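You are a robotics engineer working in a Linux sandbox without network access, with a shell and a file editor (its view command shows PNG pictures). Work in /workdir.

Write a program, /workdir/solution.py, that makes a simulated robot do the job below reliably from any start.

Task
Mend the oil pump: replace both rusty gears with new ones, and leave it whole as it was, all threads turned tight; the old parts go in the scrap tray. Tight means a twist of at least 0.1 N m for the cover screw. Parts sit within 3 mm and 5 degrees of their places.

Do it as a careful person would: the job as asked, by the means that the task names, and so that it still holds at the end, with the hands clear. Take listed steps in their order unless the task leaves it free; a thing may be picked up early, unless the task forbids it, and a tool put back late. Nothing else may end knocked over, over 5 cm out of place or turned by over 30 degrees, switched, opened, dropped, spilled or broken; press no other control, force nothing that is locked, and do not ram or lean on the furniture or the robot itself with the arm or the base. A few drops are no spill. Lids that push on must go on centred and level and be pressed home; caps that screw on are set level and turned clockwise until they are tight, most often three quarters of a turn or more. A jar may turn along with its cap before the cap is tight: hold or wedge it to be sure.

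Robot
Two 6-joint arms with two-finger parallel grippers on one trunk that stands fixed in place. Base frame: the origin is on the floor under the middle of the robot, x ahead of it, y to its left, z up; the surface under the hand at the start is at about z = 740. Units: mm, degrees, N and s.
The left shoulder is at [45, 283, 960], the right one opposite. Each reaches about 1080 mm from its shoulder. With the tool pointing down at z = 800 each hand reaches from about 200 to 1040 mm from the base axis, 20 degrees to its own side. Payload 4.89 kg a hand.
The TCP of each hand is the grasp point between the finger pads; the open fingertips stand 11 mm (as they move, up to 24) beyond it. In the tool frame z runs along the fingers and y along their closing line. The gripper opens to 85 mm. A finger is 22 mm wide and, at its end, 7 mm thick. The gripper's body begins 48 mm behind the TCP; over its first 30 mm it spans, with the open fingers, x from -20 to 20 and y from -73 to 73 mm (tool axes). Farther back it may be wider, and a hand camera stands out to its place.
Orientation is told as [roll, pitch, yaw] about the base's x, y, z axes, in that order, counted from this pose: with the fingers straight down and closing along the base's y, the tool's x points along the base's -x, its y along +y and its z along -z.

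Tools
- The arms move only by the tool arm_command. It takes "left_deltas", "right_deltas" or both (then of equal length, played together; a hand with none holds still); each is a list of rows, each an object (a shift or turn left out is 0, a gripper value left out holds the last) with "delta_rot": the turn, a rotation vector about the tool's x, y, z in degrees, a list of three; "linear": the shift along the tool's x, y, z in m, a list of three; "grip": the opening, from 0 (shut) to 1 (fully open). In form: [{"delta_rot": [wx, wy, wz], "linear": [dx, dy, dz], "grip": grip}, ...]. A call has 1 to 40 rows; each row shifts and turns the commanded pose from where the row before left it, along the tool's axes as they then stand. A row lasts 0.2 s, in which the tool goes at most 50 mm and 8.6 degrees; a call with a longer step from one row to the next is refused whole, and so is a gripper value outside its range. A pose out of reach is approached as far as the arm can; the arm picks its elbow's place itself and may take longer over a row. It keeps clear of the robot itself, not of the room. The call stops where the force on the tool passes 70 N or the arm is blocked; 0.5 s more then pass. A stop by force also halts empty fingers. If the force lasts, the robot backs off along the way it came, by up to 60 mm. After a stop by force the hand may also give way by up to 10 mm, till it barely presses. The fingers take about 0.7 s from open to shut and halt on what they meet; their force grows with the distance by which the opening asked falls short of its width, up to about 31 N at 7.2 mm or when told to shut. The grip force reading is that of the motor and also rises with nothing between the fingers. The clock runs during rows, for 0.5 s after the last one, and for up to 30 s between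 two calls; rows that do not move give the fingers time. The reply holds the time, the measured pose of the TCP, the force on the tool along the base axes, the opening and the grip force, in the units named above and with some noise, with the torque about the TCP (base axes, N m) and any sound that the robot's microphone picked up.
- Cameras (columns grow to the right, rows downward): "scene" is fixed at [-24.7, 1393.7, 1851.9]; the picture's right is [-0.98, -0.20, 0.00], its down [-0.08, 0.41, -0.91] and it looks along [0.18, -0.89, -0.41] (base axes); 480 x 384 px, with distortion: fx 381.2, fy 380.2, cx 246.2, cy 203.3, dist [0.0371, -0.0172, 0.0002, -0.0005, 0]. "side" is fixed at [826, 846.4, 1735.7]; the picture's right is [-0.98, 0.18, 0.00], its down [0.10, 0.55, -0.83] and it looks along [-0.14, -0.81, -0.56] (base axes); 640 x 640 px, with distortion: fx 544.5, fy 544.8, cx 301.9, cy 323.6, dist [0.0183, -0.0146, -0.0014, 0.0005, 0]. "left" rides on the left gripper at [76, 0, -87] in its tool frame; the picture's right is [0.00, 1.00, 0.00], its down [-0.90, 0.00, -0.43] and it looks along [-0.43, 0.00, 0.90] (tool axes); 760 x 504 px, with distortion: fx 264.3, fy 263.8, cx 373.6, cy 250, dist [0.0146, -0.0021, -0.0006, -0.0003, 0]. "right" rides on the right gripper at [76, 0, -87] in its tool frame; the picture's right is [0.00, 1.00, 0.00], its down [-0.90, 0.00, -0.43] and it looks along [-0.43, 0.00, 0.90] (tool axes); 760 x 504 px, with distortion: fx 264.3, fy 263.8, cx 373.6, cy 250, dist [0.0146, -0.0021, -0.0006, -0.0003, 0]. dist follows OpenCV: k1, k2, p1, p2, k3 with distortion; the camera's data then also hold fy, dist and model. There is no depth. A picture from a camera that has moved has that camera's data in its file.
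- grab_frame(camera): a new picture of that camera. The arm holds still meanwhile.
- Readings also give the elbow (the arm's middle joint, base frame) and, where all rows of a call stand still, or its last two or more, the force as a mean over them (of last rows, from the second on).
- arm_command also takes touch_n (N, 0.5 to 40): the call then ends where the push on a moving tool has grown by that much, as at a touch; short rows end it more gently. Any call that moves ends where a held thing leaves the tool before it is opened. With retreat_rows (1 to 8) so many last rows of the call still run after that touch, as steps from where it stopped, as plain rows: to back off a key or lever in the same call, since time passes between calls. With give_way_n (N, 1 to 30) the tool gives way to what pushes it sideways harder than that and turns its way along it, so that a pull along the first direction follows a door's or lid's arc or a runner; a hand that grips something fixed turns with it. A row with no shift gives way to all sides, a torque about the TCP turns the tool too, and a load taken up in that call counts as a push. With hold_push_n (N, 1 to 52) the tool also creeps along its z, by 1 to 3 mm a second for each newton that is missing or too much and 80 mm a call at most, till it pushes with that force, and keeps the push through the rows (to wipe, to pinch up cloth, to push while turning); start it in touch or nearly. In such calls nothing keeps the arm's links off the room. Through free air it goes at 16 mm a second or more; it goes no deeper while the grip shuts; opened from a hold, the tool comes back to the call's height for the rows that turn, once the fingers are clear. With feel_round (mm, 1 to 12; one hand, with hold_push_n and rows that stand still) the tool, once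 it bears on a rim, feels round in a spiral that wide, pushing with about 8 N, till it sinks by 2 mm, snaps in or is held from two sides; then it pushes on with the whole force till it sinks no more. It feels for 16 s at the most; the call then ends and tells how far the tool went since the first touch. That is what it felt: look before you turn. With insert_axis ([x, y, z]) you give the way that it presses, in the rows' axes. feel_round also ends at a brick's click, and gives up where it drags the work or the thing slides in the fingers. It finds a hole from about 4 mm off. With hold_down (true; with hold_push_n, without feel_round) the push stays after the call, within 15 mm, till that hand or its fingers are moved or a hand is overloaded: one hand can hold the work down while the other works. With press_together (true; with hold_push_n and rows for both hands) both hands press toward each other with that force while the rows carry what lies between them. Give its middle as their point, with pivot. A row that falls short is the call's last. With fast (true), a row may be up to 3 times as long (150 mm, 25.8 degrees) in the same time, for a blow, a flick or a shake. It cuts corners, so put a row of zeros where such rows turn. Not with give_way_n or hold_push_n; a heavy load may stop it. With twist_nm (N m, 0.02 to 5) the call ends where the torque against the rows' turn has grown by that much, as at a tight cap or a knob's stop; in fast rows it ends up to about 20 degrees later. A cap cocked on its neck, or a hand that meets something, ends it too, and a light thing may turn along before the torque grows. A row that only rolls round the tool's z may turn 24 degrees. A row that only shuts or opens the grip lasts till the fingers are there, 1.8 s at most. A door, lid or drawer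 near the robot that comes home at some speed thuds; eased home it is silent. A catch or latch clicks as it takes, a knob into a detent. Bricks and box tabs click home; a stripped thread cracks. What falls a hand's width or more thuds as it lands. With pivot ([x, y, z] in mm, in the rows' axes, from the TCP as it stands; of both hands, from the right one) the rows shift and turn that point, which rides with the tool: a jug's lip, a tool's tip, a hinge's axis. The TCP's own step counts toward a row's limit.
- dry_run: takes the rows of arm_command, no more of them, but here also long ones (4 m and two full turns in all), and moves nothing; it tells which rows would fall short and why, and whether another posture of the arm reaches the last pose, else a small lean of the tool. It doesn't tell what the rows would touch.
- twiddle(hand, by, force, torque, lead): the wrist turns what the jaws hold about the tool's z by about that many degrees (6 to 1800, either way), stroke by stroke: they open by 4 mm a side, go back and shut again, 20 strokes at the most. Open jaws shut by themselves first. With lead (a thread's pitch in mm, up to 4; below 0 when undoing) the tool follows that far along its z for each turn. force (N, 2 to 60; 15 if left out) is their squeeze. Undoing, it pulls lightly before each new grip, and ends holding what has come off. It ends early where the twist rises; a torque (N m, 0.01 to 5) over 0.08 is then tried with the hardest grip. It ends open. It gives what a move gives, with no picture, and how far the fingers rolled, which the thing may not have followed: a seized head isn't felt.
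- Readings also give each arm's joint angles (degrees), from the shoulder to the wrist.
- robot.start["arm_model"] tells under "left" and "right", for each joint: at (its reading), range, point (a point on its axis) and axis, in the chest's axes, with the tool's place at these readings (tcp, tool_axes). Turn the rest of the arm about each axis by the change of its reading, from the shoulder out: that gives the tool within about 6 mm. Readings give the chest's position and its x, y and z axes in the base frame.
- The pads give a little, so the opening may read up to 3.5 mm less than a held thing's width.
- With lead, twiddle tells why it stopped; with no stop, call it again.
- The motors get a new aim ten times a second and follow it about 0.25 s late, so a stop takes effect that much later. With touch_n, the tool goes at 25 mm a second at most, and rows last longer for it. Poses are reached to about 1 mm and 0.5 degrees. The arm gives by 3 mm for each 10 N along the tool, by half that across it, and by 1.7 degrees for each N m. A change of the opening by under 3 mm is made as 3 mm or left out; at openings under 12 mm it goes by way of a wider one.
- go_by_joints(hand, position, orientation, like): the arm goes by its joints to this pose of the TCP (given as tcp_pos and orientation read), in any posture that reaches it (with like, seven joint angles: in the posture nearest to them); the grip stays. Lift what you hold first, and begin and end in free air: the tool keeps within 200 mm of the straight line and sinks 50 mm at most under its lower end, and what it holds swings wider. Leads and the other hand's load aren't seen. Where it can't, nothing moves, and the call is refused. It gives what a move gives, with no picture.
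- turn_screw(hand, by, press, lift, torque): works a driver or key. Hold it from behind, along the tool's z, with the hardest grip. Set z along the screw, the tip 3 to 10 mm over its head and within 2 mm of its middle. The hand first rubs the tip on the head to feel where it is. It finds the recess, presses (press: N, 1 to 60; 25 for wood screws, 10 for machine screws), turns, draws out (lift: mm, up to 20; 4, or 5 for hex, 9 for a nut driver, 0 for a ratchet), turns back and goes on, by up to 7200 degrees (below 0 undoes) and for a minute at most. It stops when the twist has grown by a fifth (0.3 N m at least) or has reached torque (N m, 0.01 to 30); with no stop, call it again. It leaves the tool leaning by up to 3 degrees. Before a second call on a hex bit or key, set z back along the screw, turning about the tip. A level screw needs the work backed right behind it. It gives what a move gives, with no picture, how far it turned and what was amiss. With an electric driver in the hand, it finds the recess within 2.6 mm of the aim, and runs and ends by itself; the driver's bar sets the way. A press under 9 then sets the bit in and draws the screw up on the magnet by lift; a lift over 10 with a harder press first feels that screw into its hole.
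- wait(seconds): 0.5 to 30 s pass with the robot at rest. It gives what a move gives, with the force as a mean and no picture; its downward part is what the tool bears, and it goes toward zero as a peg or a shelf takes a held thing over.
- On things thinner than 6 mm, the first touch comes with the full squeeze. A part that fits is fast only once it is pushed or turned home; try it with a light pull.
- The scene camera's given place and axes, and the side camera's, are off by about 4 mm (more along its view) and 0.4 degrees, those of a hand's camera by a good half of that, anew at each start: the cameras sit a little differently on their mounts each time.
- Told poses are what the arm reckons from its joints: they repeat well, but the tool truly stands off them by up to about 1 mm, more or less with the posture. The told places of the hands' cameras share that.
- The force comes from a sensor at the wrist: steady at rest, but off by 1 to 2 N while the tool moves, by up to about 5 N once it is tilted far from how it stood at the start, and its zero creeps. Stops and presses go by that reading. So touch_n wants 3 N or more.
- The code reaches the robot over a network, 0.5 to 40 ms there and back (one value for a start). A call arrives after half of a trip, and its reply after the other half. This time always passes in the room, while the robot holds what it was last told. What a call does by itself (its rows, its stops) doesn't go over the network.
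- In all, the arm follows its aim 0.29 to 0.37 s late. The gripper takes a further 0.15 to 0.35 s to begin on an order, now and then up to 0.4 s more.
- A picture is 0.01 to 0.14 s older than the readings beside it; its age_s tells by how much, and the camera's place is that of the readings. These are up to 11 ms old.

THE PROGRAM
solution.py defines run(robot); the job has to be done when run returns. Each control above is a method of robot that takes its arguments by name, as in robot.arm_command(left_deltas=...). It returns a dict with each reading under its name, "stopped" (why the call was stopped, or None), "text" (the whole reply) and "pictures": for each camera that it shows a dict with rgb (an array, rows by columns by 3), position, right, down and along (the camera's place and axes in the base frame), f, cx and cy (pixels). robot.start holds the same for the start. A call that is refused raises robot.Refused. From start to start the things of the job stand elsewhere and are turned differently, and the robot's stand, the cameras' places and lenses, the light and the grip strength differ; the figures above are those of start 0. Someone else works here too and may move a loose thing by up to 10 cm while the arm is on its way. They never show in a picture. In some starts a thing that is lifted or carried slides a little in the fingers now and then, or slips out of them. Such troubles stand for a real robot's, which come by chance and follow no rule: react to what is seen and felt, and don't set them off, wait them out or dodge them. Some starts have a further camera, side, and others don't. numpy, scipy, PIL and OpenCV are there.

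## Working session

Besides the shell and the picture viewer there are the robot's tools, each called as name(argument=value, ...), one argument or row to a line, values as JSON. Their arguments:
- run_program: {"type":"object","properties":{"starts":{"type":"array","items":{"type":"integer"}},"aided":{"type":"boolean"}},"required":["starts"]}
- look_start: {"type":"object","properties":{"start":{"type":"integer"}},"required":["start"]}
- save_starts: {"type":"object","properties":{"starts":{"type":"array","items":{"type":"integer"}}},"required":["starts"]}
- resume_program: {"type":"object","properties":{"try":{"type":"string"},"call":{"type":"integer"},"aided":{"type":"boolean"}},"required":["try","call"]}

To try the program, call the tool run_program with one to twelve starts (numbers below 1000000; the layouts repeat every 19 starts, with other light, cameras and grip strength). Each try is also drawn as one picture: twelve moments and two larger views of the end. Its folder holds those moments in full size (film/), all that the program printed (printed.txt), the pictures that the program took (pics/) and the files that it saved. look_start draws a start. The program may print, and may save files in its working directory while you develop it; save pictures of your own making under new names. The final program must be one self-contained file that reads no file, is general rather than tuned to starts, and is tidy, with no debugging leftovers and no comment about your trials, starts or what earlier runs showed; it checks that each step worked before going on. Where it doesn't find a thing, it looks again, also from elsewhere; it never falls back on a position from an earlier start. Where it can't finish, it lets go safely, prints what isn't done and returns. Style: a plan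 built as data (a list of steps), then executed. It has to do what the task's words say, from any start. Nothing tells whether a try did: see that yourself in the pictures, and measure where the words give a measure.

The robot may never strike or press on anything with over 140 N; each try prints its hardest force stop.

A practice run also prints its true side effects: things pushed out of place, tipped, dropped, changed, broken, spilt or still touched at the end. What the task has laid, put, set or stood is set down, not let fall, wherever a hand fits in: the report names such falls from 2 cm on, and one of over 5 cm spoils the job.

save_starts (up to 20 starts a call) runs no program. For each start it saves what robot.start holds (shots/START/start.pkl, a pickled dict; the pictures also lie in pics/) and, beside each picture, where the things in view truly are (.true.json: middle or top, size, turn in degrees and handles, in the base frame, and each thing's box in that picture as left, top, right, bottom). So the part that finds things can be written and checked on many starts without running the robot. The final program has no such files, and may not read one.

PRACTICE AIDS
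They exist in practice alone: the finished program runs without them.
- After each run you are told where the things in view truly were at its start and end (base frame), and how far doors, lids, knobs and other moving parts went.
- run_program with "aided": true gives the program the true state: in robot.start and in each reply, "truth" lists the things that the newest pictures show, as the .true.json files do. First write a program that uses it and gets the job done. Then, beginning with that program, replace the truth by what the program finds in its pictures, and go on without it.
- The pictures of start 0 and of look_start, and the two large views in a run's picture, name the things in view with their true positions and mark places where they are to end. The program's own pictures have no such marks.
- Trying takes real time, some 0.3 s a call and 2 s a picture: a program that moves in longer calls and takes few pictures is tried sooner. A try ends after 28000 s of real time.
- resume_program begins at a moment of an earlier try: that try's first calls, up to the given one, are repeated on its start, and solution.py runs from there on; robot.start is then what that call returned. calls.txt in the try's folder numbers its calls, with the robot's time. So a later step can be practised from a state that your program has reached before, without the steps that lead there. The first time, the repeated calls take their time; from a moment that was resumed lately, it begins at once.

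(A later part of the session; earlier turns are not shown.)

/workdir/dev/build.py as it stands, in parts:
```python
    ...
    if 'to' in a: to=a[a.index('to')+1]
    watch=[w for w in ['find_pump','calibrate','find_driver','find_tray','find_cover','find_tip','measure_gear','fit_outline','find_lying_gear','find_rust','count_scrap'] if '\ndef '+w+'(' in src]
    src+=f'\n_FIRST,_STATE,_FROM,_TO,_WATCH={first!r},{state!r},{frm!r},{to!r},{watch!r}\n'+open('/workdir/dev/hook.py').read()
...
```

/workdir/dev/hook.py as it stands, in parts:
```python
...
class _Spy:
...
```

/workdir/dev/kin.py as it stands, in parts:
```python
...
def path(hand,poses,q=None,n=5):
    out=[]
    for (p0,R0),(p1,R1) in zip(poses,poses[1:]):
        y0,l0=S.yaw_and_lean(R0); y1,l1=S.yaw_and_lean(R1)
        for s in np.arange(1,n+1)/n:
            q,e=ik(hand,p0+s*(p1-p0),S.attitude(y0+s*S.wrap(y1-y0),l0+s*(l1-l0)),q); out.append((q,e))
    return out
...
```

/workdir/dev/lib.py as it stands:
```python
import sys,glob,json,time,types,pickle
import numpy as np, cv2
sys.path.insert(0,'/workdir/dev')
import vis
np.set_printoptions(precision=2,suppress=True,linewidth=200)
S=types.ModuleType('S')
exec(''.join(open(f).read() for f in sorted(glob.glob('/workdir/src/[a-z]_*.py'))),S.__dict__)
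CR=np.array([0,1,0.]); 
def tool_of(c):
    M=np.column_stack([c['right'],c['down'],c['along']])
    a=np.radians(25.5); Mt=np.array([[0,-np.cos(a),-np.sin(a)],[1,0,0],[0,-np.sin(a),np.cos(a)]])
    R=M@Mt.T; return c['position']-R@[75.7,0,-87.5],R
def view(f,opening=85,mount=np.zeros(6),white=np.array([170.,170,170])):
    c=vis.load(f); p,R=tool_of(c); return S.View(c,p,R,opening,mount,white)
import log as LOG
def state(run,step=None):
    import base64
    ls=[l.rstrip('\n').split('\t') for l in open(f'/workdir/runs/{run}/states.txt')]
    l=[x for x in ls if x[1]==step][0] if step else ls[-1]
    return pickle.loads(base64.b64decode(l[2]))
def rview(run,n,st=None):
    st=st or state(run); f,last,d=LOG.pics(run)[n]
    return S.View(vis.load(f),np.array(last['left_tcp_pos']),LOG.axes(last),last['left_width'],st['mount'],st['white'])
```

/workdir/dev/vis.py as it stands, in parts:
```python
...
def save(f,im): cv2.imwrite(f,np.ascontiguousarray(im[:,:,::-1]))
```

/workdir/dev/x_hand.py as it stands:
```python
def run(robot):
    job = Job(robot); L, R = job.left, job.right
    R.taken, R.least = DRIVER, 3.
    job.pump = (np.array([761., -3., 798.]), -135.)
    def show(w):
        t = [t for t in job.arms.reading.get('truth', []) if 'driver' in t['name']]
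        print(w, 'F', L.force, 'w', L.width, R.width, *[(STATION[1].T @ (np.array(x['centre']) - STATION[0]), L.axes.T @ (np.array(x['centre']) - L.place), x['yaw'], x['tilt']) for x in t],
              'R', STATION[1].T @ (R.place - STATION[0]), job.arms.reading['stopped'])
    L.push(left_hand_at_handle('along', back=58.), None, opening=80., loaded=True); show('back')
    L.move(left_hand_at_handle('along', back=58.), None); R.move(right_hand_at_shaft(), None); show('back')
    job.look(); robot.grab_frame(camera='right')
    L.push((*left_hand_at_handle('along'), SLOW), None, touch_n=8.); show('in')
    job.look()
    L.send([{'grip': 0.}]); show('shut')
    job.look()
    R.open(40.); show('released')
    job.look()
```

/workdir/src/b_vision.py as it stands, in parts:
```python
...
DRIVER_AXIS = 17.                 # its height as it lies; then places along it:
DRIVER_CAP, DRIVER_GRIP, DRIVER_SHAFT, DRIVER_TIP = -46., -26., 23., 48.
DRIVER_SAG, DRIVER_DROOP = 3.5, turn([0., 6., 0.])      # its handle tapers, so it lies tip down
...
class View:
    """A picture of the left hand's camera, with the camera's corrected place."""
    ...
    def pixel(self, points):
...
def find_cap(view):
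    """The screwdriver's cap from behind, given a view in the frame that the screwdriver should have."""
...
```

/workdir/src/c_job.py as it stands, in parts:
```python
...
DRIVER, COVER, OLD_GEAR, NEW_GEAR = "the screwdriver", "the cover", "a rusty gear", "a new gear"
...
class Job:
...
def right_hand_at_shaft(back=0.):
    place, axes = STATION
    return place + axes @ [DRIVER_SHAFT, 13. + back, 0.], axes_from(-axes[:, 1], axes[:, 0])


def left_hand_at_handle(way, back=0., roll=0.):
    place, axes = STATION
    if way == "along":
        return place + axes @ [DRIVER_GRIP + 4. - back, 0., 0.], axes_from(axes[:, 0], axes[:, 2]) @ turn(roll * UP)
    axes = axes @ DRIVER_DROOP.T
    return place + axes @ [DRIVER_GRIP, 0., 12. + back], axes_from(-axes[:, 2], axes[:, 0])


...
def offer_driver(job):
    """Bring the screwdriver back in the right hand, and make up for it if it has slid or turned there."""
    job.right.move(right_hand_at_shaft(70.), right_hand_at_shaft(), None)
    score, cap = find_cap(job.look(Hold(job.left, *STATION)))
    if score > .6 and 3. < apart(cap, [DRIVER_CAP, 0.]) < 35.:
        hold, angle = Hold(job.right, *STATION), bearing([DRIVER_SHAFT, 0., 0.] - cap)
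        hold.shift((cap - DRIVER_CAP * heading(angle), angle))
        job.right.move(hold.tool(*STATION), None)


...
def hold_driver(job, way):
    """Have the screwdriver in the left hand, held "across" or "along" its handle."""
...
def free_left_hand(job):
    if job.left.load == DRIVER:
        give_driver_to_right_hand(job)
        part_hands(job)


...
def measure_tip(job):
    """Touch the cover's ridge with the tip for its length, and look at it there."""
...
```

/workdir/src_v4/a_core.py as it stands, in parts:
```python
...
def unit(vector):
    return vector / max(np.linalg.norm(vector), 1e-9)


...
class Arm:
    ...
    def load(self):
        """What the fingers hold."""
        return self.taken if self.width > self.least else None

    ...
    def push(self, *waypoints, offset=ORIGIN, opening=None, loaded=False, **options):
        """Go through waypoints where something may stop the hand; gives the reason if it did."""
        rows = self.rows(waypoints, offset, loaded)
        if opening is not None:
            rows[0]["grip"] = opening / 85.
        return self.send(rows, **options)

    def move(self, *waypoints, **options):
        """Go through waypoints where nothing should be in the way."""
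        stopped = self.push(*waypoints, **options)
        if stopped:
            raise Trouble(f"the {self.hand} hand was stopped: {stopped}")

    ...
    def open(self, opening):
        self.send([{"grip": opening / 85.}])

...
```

```bash
cd /workdir && python3 - <<'EOF'
import sys; sys.path.insert(0,'/workdir/dev')
from lib import *
np.set_printoptions(precision=1)
st=state('038_start210'); rays=[]; ims=[]
for n in ('299','302'):
    c=vis.load(f'/workdir/runs/040_start210/pics/{n}_left.png'); p,R=tool_of(c)
    o,A=S.STATION; c.update({k:A.T@c[k] for k in ('right','down','along')},position=A.T@(c['position']-o))
    v=S.View(c,A.T@(p-o),A.T@R,80,st['mount'],np.array([173.,172,172])); s,cap=S.find_cap(v); print(s,cap,v.place); rays.append((v.place,S.unit(cap-v.place)))
    im=cv2.resize(c['rgb'],None,fx=3,fy=3,interpolation=cv2.INTER_CUBIC)
    for q,col in ((cap,(255,0,0)),([0,0,0],(0,255,0)),([23,0,0],(0,255,255)),([-46,0,0],(255,0,255)),([4.57,-5.77,4.35],(255,255,255))): cv2.drawMarker(im,tuple((3*v.pixel(np.array(q,float))+1).astype(int)),col,0,12,2)
    ims.append(im[500:1200,850:1500])
M=sum(np.eye(3)-np.outer(d,d) for p,d in rays); b=sum((np.eye(3)-np.outer(d,d))@p for p,d in rays); print(np.linalg.solve(M,b))
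vis.save('/tmp/m.png',np.hstack(ims))
EOF
```

```text
0.8340354 [-30.2 -19.2   0. ] [-168.6    0.2   74.5]
0.7558925 [-31.6 -19.4   0. ] [-111.    -0.6   74.6]
[-33.7 -18.8   1.9]
```

View /tmp/m.png

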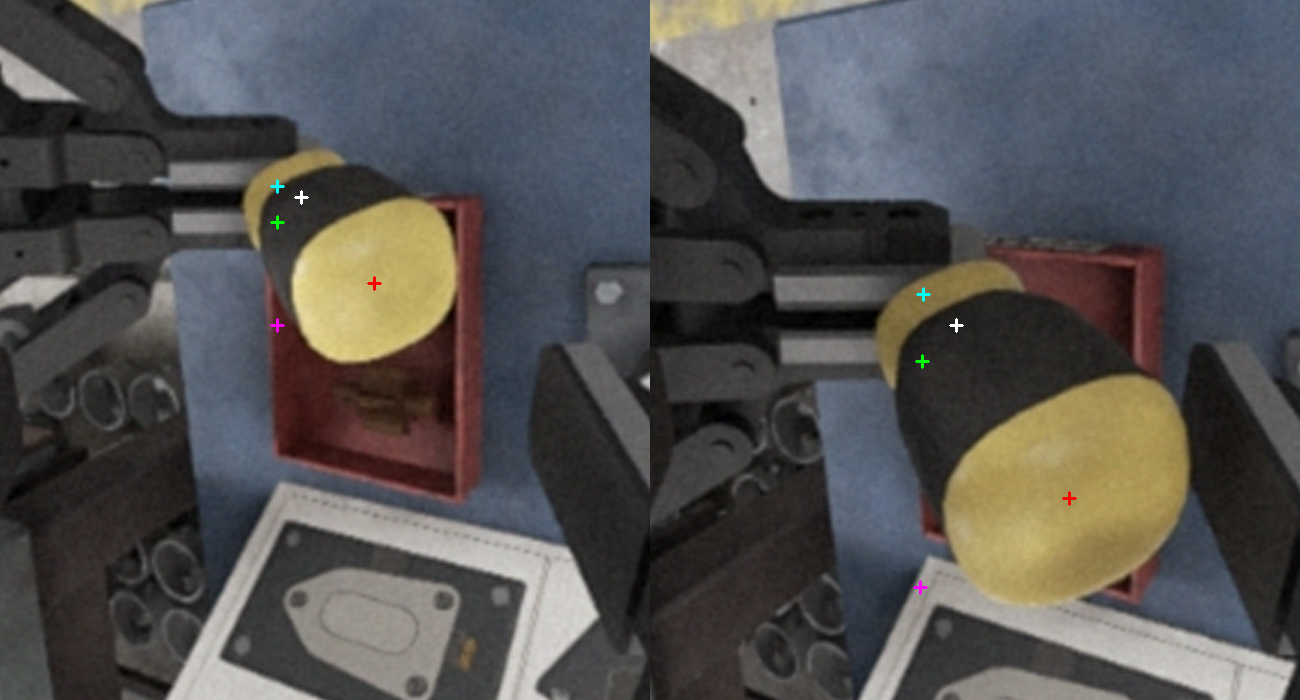

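```bash
cd /workdir && sed -i 's/DRIVER_SHAFT, DRIVER_TIP = -46.,/DRIVER_SHAFT, DRIVER_TIP = -41.,/' src/b_vision.py && sed -i 's/if score > .6 and 3. < apart(cap/if score > .6 and 5. < apart(cap/' src/c_job.py && sed -i "s/\['find_pump','calibrate',/['find_pump','find_cap','calibrate',/" dev/build.py && python3 - <<'EOF'
import sys; sys.path.insert(0,'/workdir/dev')
from lib import *
st=state('038_start210')
open('/workdir/dev/x_hand.py','w').write(f'''
def run(robot):
    global _spy
    _spy = robot = _Spy(robot)
    job = Job(robot); L, R = job.left, job.right
    R.taken, R.least = DRIVER, 3.
    job.pump, job.mount, job.white = (np.array({st['pump'][0].tolist()}), {float(st['pump'][1])}), np.array({st['mount'].tolist()}), np.array({st['white'].tolist()})
    L.push(left_hand_at_handle('along', back=58.), None, opening=80., loaded=True)
    R.move(right_hand_at_shaft(70.))
    hold_driver(job, 'along'); measure_tip(job); print(job.tip)
    free_left_hand(job); hold_driver(job, 'along'); measure_tip(job); print(job.tip)
''')
EOF
python3 dev/build.py exp dev/x_hand.py
```

```text
UNDEFINED x in top
UNDEFINED i in top
unused reach in calibrate
unused heads in misses
unused on_face in usable
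```

resume_program(
  try="032_start210",
  call=246,
  aided=true,
)

```text
start 210: the program ran to its end; ended at 743 s after 47 calls; force stops 0; side effects: pump driver is still touched; picture: runs/041_start210/film.png
truly, at the start (base frame, mm): new gear middle [708.0, 43.0, 768.0], turned -159.0 degrees; new gear middle [978.0, 203.0, 768.0], turned 134.0 degrees; pump cover middle [761.0, -3.0, 810.0], turned -135.0 degrees; cover screw middle [773.0, 42.0, 800.0], turned -135.0 degrees; cover screw middle [805.0, 9.0, 800.0], turned -135.0 degrees; cover screw middle [733.0, -31.0, 800.0], turned -135.0 degrees; scrap tray top [631.0, -123.0, 744.0], turned -139.0 degrees; stubby screwdriver middle [837.0, 207.0, 756.0], turned -137.0 degrees; screw block middle [870.0, 156.0, 747.0], turned -135.0 degrees; gear block middle [923.0, 106.0, 755.0], turned -139.0 degrees; scrap tray middle [631.0, -123.0, 755.0], turned -139.0 degrees; precombustion cup middle [975.0, 369.0, 749.0], turned -75.0 degrees; leaflet middle [868.0, -171.0, 873.0], turned -136.0 degrees
truly, at the end (base frame, mm): pump cover middle [761.0, -3.0, 810.0], turned -135.0 degrees; cover screw middle [773.0, 42.0, 806.0], turned -146.0 degrees; cover screw middle [805.0, 9.0, 806.0], turned -60.0 degrees; cover screw middle [733.0, -31.0, 806.0], turned 125.0 degrees; rusty gear middle [617.0, -103.0, 761.0], turned -53.0 degrees; rusty gear middle [659.0, -140.0, 761.0], turned -47.0 degrees; scrap tray top [631.0, -123.0, 744.0], turned -139.0 degrees; stubby screwdriver middle [758.0, 0.0, 873.0], turned 131.0 degrees; leaflet middle [868.0, -171.0, 873.0], turned -136.0 degrees; scrap tray middle [631.0, -123.0, 755.0], turned -139.0 degrees; gear block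 middle [923.0, 106.0, 755.0], turned -139.0 degrees; screw block middle [870.0, 156.0, 747.0], turned -135.0 degrees
[ 1.06  0.64 66.7 ]
[ 0.75 -0.53 69.6 ]
```

```bash
cd /workdir && python3 dev/log.py 041_start210 | cut -c1-200
```

```text
1 665  [ 669.7   13.4 1024.1] [-36  12 -59] F [ 0.5  2.9 -2.7] w 80.5 5.5 
2 666  [ 669.8   13.4 1024.1] [-36  12 -59] F [ 0.8  2.7 -3.4] w 80.5 5.5 
3 668 take_driver_from_right_hand>travel [ 670.9   15.  1028.7] [-33  11 -58] F [ 0.5  2.2 -2.8] w 80.5 5.5 
4 669 river_from_right_hand>offer_driver [ 671.    15.3 1028.7] [-33  11 -58] F [ 0.7  2.1 -2.7] w 80.5 5.5 
5    pic m_right_hand>offer_driver>look
      # find_cap 0.8164615 [-30.91 -18.87  0. ]
6 671 river_from_right_hand>offer_driver [ 670.9   15.1 1028.7] [-33  11 -58] F [ 0.7  2.2 -2.7] w 80.5 5.5 
7 674 driver>take_driver_from_right_hand [639.9   5.6 981.1] [-33  11 -58] F [ 1.   1.7 -2. ] w 80.5 5.5 drv[ 4.2 -0.6 18.6]y-174t71 
8 675 e_driver_from_right_hand>grip>open [639.9   5.6 980.9] [-33  11 -58] F [ 1.   2.3 -2.1] w 55.7 5.5 drv[ 4.3 -0.7 18.5]y-174t71 
9 676 take_driver_from_right_hand>grip [639.4   6.7 980.6] [-34  12 -58] F [ 0.8  2.5 -2.4] w 55.7 5.5 drv[ 3.  -1.  18.1]y-174t71 
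10 677 grip>settle [639.2   6.7 981.6] [-33  11 -58] F [ 1.   2.3 -2.5] w 55.7 5.5 drv[ 2.9 -0.5 18.8]y-174t71 
11 679 e_driver_from_right_hand>grip>take [639.2   6.6 981.6] [-33  11 -58] F [ 0.7  2.5 -2.2] w 35.6 5.5 drv[ 2.9 -0.4 18.8]y-174t71 
12 680 e_driver_from_right_hand>grip>open [639.3   6.6 981.5] [-33  11 -58] F [ 0.9  2.6 -2.4] w 55.7 5.5 drv[ 3.  -0.5 18.8]y-174t71 
13 682 take_driver_from_right_hand>grip [639.2   5.7 980.5] [-35  -6 -83] F [ 0.6  2.5 -1.9] w 55.7 5.5 drv[ 3.1 -2.4 17.8]y-174t71 
14 683 grip>settle [639.2   6.4 981.4] [-35  -6 -83] F [ 0.4  2.4 -2.5] w 55.7 5.5 drv[ 2.5 -1.9 18.6]y-174t71 
15 685 e_driver_from_right_hand>grip>take [639.    6.3 981.2] [-35  -6 -84] F [ 0.7  2.9 -1.7] w 35.6 5.5 drv[ 2.4 -1.8 18.3]y-174t71 
16 686 e_driver_from_right_hand>grip>open [639.    6.3 981.2] [-35  -6 -84] F [ 0.9  2.9 -2.3] w 55.7 5.5 drv[ 2.4 -1.8 18.3]y-174t71 
17 687 take_driver_from_right_hand>grip [639.    6.3 981.2] [-35   3 -71] F [ 0.8  2.2 -2.1] w 55.7 5.5 drv[ 3.  -1.2 18.3]y-174t71 
18 689 e_driver_from_right_hand>grip>take [639.    6.3 981. ] [-35   3 -71] F [ 0.8  3.  -2.2] w 35.2 5.5 drv[ 2.9 -1.3 18.2]y-174t71 
19 691 e_driver_from_right_hand>grip>open [639.    6.3 980.9] [-35   3 -71] F [ 1.   2.8 -2.7] w 55.2 5.5 drv[ 2.9 -1.3 18.1]y-174t71 
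20 693 take_driver_from_right_hand>grip [639.2   6.3 980.9] [-30  19 -45] F [ 0.8  2.4 -2.3] w 55.2 5.5 drv[ 3.3  0.3 18.2]y-174t71 
21 694 e_driver_from_right_hand>grip>take [639.1   6.2 981.1] [-30  19 -45] F [ 0.6  2.3 -1.7] w 33.1 5.5 drv[ 3.3  0.6 18.3]y-174t71 
22 696 er_from_right_hand>part_hands>open [639.    6.3 981. ] [-30  19 -45] F [ 0.2  2.3 -2.2] w 33.1 40.0 drv[ 3.2  0.5 18.2]y-174t71 
23 699 _driver_from_right_hand>part_hands [639.1   6.3 980.9] [-30  19 -45] F [ 0.9  2.8 -2.3] w 33.1 40.0 drv[ 3.3  0.4 18.1]y-174t71 
24 701 measure_tip>travel [761.1  -1.4 906.8] [  0   0 -44] F [-0.2 -0.2  0.2] w 33.1 40.0 drv[ 3.2  0.1 18.8]y124t83 
25 705 measure_tip>lower [761.   -2.4 888.7] [  0   0 -45] F [-0.1 -0.8  0.9] w 33.1 40.0 drv[ 3.1  0.2 18.7]y126t83 stopped in row 18 (left hand): the force on the tool changed by as much as was aske
26 706 measure_tip [760.3  -2.  891.6] [  0   0 -45] F [-0.3 -1.2 -0.3] w 33.1 40.0 drv[ 3.8  0.6 18.6]y129t83 
27    pic measure_tip>look
      # find_tip 0.7357389 [759.92 -1.05 824.9 ]
28 708 give_driver_to_right_hand>travel [637.9   4.3 979.1] [-34  11 -58] F [ 0.9  2.5 -3.1] w 33.1 40.0 drv[ 3.7  0.8 18.9]y-176t79 
29 712 eft_hand>give_driver_to_right_hand [638.    4.2 978.7] [-34  11 -58] F [ 0.7  2.9 -2.9] w 33.1 40.0 drv[ 4.   0.6 18.6]y-176t79 
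30 713 and>give_driver_to_right_hand>take [637.5   4.8 978.8] [-34  12 -58] F [-1.   4.5 -3. ] w 33.1 5.5 drv[ 3.1  0.6 18.5]y-176t79 
31 715 and>give_driver_to_right_hand>open [637.9   4.  978.7] [-34  12 -58] F [ 1.   2.7 -2.8] w 55.7 5.5 drv[ 5.3  0.6 18.9]y-176t79 
32 716 free_left_hand>part_hands>open [637.9   4.  978.7] [-34  12 -58] F [ 0.8  2.2 -2.7] w 80.5 5.5 drv[ 5.3  0.6 18.9]y-176t79 
33 717 free_left_hand>part_hands [ 671.2   12.8 1025.9] [-33  12 -58] F [-0.1  2.7 -2.9] w 80.5 5.5 
34 720 free_left_hand>part_hands [ 670.9   12.9 1026.3] [-34  12 -58] F [ 0.9  2.8 -2.2] w 80.5 5.5 
35 721 take_driver_from_right_hand>travel [ 671.    14.6 1028.5] [-34  11 -58] F [ 0.9  2.7 -2.2] w 80.5 5.5 
36 724 river_from_right_hand>offer_driver [ 671.    14.8 1028.6] [-34  11 -58] F [ 0.6  2.3 -2.2] w 80.5 5.5 
37    pic m_right_hand>offer_driver>look
      # find_cap 0.5573304 [-39.27 -0.51  0. ]
38 728 driver>take_driver_from_right_hand [639.2   6.6 980.8] [-34  11 -58] F [ 1.2  2.4 -2.4] w 80.5 5.5 drv[ 3.   0.2 21.2]y-176t79 
39 729 e_driver_from_right_hand>grip>open [639.2   6.5 980.9] [-33  11 -58] F [ 0.8  2.4 -2.5] w 55.7 5.5 drv[ 3.   0.2 21.2]y-176t79 
40 730 take_driver_from_right_hand>grip [639.2   6.5 980.9] [-33  11 -58] F [ 1.   2.3 -2.8] w 55.7 5.5 drv[ 3.   0.2 21.2]y-176t79 
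41 732 e_driver_from_right_hand>grip>take [639.2   6.5 981.1] [-33  11 -58] F [ 0.9  2.6 -1.7] w 33.1 5.5 drv[ 3.   0.3 21.4]y-175t79 
42 734 er_from_right_hand>part_hands>open [639.1   6.4 980.7] [-33  11 -58] F [ 0.9  2.4 -2.2] w 33.1 40.0 drv[ 3.1  0.2 21. ]y-175t79 
43 736 _driver_from_right_hand>part_hands [639.2   6.5 980.7] [-33  11 -58] F [ 0.8  2.5 -2.1] w 33.1 40.0 drv[ 3.1  0.1 21.1]y-175t79 
44 738 measure_tip>travel [761.2  -2.7 906.1] [  0   0 -45] F [ 0.1 -0.3  0.1] w 33.1 40.0 drv[ 4.2 -0.3 21.1]y134t84 
45 742 measure_tip>lower [761.   -2.6 891.6] [  0   0 -45] F [ 0.  -0.4  0.2] w 33.1 40.0 drv[ 4.  -0.2 21.6]y134t84 stopped in row 15 (left hand): the force on the tool changed by as much as was aske
46 743 measure_tip [760.9  -2.9 894.5] [  0   0 -45] F [ 0.1 -1.1 -0.6] w 33.1 40.0 drv[ 4.  -0.1 21.5]y131t83 
47    pic measure_tip>look
      # find_tip 0.73090374 [760.08 -2.32 824.9 ]
```

```bash
cd /workdir && wc -l src/*.py && cat src/a_core.py
```

```text
  266 src/a_core.py
  411 src/b_vision.py
  799 src/c_job.py
 1476 total
"""Mend the oil pump: cover off, rusty gears to the scrap tray, new gears in, cover on, screws tight.

The left hand does the work. The right hand turns the screwdriver round for it and
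holds it in between. The loosened screws stay in their holes in the cover.
Units are mm, degrees, N and N m; places are in the base frame unless said otherwise.
"""
import cv2
import numpy as np
from scipy import ndimage
from scipy.optimize import least_squares
from scipy.spatial.transform import Rotation

# ------------------------------------------------------------------ geometry

UP = np.array([0., 0., 1.])
ORIGIN = np.zeros(3)
TOOL_DOWN = np.diag([-1., 1., -1.])
CLEAR = 892.    # with the TCP this high, the hand and its load pass over the parts


class Trouble(Exception):
    """A step that did not work; back_to names an earlier step that has to be done again."""

    def __init__(self, why, back_to=None):
        super().__init__(why)
        self.back_to = back_to


def heading(angle):
    return np.array([np.cos(np.radians(angle)), np.sin(np.radians(angle)), 0.])


def bearing(vector):
    return np.degrees(np.arctan2(vector[1], vector[0]))


def wrap(angle, period=360.):
    return (angle + period / 2) % period - period / 2


def unit(vector):
    return vector / max(np.linalg.norm(vector), 1e-9)


def at(point, z):
    return np.array([point[0], point[1], z], float)


def apart(a, b):
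    """Distance seen from above."""
    return np.hypot(a[0] - b[0], a[1] - b[1])


def turn(rotvec):
    return Rotation.from_rotvec(np.asarray(rotvec, float), degrees=True).as_matrix()


def attitude(yaw, lean=(0., 0., 0.)):
    """Tool axes: fingers down, turned by yaw, then tipped by the level rotation vector lean."""
    return turn(lean) @ turn(yaw * UP) @ TOOL_DOWN


def yaw_and_lean(axes):
    pivot = np.cross(-UP, axes[:, 2])
    lean = unit(pivot) * np.degrees(np.arctan2(np.linalg.norm(pivot), -axes[2, 2]))
    return bearing(-turn(-lean) @ axes[:, 0]), lean


def axes_from(z, x):
    return np.column_stack([x, np.cross(z, x), z])


# ---------------------------------------------------------------------- arms

class Arms:
    """Both arms and the newest readings."""

    def __init__(self, robot):
        self.robot, self.reading = robot, robot.start
        self.left, self.right = Arm(self, "left"), Arm(self, "right")


class Arm:
    STEP, TURN, ROLL, ROWS = 38., 8.3, 23.9, 40          # per row, and rows per call
    GIVE = np.array([.15, .15, .3])                      # mm per N along the tool's axes
    WRIST, LINK, OFFSET, SPAN = 242., 100., 134., 807.   # the arm's build, and its easy stretch
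    FINGER, PAD = 23.5, 11.                              # the fingers' end beyond the TCP; half their width

    def __init__(self, arms, hand):
        self.arms, self.hand = arms, hand
        self.zero, self.zero_twist = np.zeros(3), np.zeros(3)
        self.taken, self.least = None, 0.
        self.side = 1. if hand == "left" else -1.
        start = arms.robot.start
        self.shoulder = np.add(start["arm_model"][hand]["point"][0], start["chest position"])

    def read(self, name):
        return np.array(self.arms.reading[f"{self.hand}_{name}"], float)

    @property
    def place(self):
        return self.read("tcp_pos")

    @property
    def axes(self):
        return Rotation.from_euler("xyz", self.read("orientation"), degrees=True).as_matrix() @ TOOL_DOWN

    @property
    def width(self):
        return float(self.read("width"))

    @property
    def load(self):
        """What the fingers hold."""
        return self.taken if self.width > self.least else None

    @property
    def force(self):
        return self.read("ft_force") - self.zero

    @property
    def twist(self):
        """How hard the hand turns something clockwise."""
        return -(self.read("ft_torque") - self.zero_twist) @ self.axes[:, 2]

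    def tare(self):
        self.zero, self.zero_twist = self.read("ft_force"), self.read("ft_torque")

    def point(self, offset):
        """Where a point that rides with the tool is now."""
        return self.place + self.axes @ offset

    def plane(self, place, axes):
        """The wrist, from the shoulder, and the heading of the arm's upright plane."""
        wrist = place - self.WRIST * axes[:, 2] - self.shoulder
        aside = np.degrees(np.arcsin(min(1., self.OFFSET / np.hypot(*wrist[:2]))))
        return wrist, bearing(wrist) + self.side * aside

    def reaches(self, place, axes, span=SPAN):
        wrist, angle = self.plane(place, axes)
        forearm_end = wrist - self.LINK * unit(np.cross(axes[:, 2], heading(angle + 90)))
        return np.hypot(forearm_end @ heading(angle), forearm_end[2]) <= span

    def over(self, place, axes, height):
        """The point above place at this height, or as far up as the arm gets."""
        while height > place[2] and not self.reaches(at(place, height), axes):
            height -= 5.
        return at(place, max(height, place[2]))

    def drawn_in(self, place, axes):
        """place, drawn level toward the shoulder till the arm reaches it."""
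        inward = unit(at(self.shoulder - place, 0.))
        return next((place + pull * inward for pull in range(80) if self.reaches(place + pull * inward, axes)), place)

    def lean_to_reach(self, point, offset, yaw, span=SPAN):
        """Tool axes, as upright as can be, that bring a point of the tool to a place."""
        across = heading(bearing(point - self.shoulder) - 90)
        for angle in np.arange(0., 60., .5):
            axes = attitude(yaw, angle * across)
            if self.reaches(point - axes @ offset, axes, span):
                return axes
        raise Trouble("a thing is out of reach")

    def grasp(self, point, yaw, tilt=0.):
        """A TCP pose with the pads on both sides of point and their lower corners at its height.
        The hand tilts about its closing line by tilt, or by more if it takes that to get there."""
        way = 1. if tilt or heading(yaw) @ (point - self.shoulder) < 0 else -1.
        for angle in np.arange(tilt, 51., 2.5):
            axes = attitude(yaw) @ turn([0., way * angle, 0.])
            corner = point + way * np.interp(angle, [0., 30.], [self.PAD, 3.]) * heading(yaw)
            place = corner - axes @ [-way * self.PAD, 0., self.FINGER]
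            if self.reaches(place, axes) and self.reaches(at(place, CLEAR), axes):
                return place, axes
        raise Trouble("a thing is out of reach")

    def rows(self, waypoints, offset, loaded):
        """Rows through waypoints (place, axes[, pace]) of a tool point; None is a pause."""
        place, axes = self.place, self.axes
        if loaded:
            place = place - axes @ (self.GIVE * (axes.T @ self.force))
        yaw, lean = yaw_and_lean(axes)
        joints = self.read("joint angles")
        yaw += 360. * np.round((self.side * (joints[6] - joints[0]) - yaw) / 360.)
        rows = []

        def only_rolls(goal, goal_lean):
            return np.linalg.norm(goal_lean - lean) < 1e-6 and np.linalg.norm(goal - place - axes @ offset) < 3.

        def segment(goal, goal_yaw, goal_lean, pace):
            nonlocal place, axes, yaw, lean
            start, rolls = place + axes @ offset, only_rolls(goal, goal_lean)
            swing = np.hypot(goal_yaw - yaw, np.linalg.norm(goal_lean - lean))
            way = np.linalg.norm(goal - start) + np.radians(swing) * np.linalg.norm(offset[:2] if rolls else offset)
            limits = (1.3, self.ROLL) if rolls and swing > self.TURN else (self.STEP, self.TURN)
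            count = int(np.ceil(max(way / limits[0] / pace, swing / limits[1] / pace, 1.)))
            for share in np.arange(1, count + 1) / count:
                new_axes = attitude(yaw + share * (goal_yaw - yaw), lean + share * (goal_lean - lean))
                new_place = start + share * (goal - start) - new_axes @ offset
                if share < 1. and swing > self.TURN and np.linalg.norm(goal - start) > 60.:
                    new_place = self.drawn_in(new_place, new_axes)
                spin = Rotation.from_matrix(axes.T @ new_axes).as_rotvec(degrees=True)
                rows.append({"linear": (axes.T @ (new_place - place) / 1000.).tolist(),
                             "delta_rot": np.round(spin, 5).tolist()})
                place, axes = new_place, new_axes
            yaw, lean = goal_yaw, goal_lean

        for waypoint in waypoints:
            if waypoint is None:
                rows.append({})
                continue
            goal, goal_axes = np.asarray(waypoint[0], float), waypoint[1]
            goal_yaw, goal_lean = yaw_and_lean(goal_axes)
            middle = self.plane(goal - goal_axes @ offset, goal_axes)[1]
            goal_yaw = middle + wrap(goal_yaw - middle)
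            if abs(goal_yaw - yaw) > 50. and not only_rolls(goal, goal_lean):
                middle = self.plane(place, axes)[1]
                segment(place + axes @ offset, np.clip(goal_yaw, middle - 160., middle + 160.), lean, 1.)
            segment(goal, goal_yaw, goal_lean, waypoint[2] if len(waypoint) > 2 else 1.)
        return rows

    def send(self, rows, **options):
        """Play rows; gives the reason if the robot stopped on the way."""
        if rows[0].get("grip"):
            self.taken = None
        load = self.load
        for first in range(0, len(rows), self.ROWS):
            reading = self.arms.reading = self.arms.robot.arm_command(
                **{f"{self.hand}_deltas": rows[first:first + self.ROWS]}, **options)
            if load and (not self.load or "left the tool" in (reading["stopped"] or "")):
                self.taken = None
                raise Trouble(f"{load} slipped out of the {self.hand} hand")
            if reading["stopped"]:
                return reading["stopped"]
            if "out of reach" in reading["text"]:
                raise Trouble(f"the {self.hand} hand fell short")
        return None

    def push(self, *waypoints, offset=ORIGIN, opening=None, loaded=False, **options):
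        """Go through waypoints where something may stop the hand; gives the reason if it did."""
        rows = self.rows(waypoints, offset, loaded)
        if opening is not None:
            rows[0]["grip"] = opening / 85.
        return self.send(rows, **options)

    def move(self, *waypoints, **options):
        """Go through waypoints where nothing should be in the way."""
        stopped = self.push(*waypoints, **options)
        if stopped:
            raise Trouble(f"the {self.hand} hand was stopped: {stopped}")

    def settle(self, point, axes, within=.6):
        """Take out what the last move left over."""
        if np.linalg.norm(self.place - point) > within:
            self.move((point, axes))

    def open(self, opening):
        self.send([{"grip": opening / 85.}])

    def take(self, name, least, most):
        """Shut the fingers on a thing whose width lies between least and most."""
        opening = min(self.width, 85.)
        self.send([{"grip": 0.}])
        if not least < self.width < most:
            self.open(opening)
            raise Trouble(f"the {self.hand} hand did not get hold of {name}")
        self.taken, self.least = name, least
```

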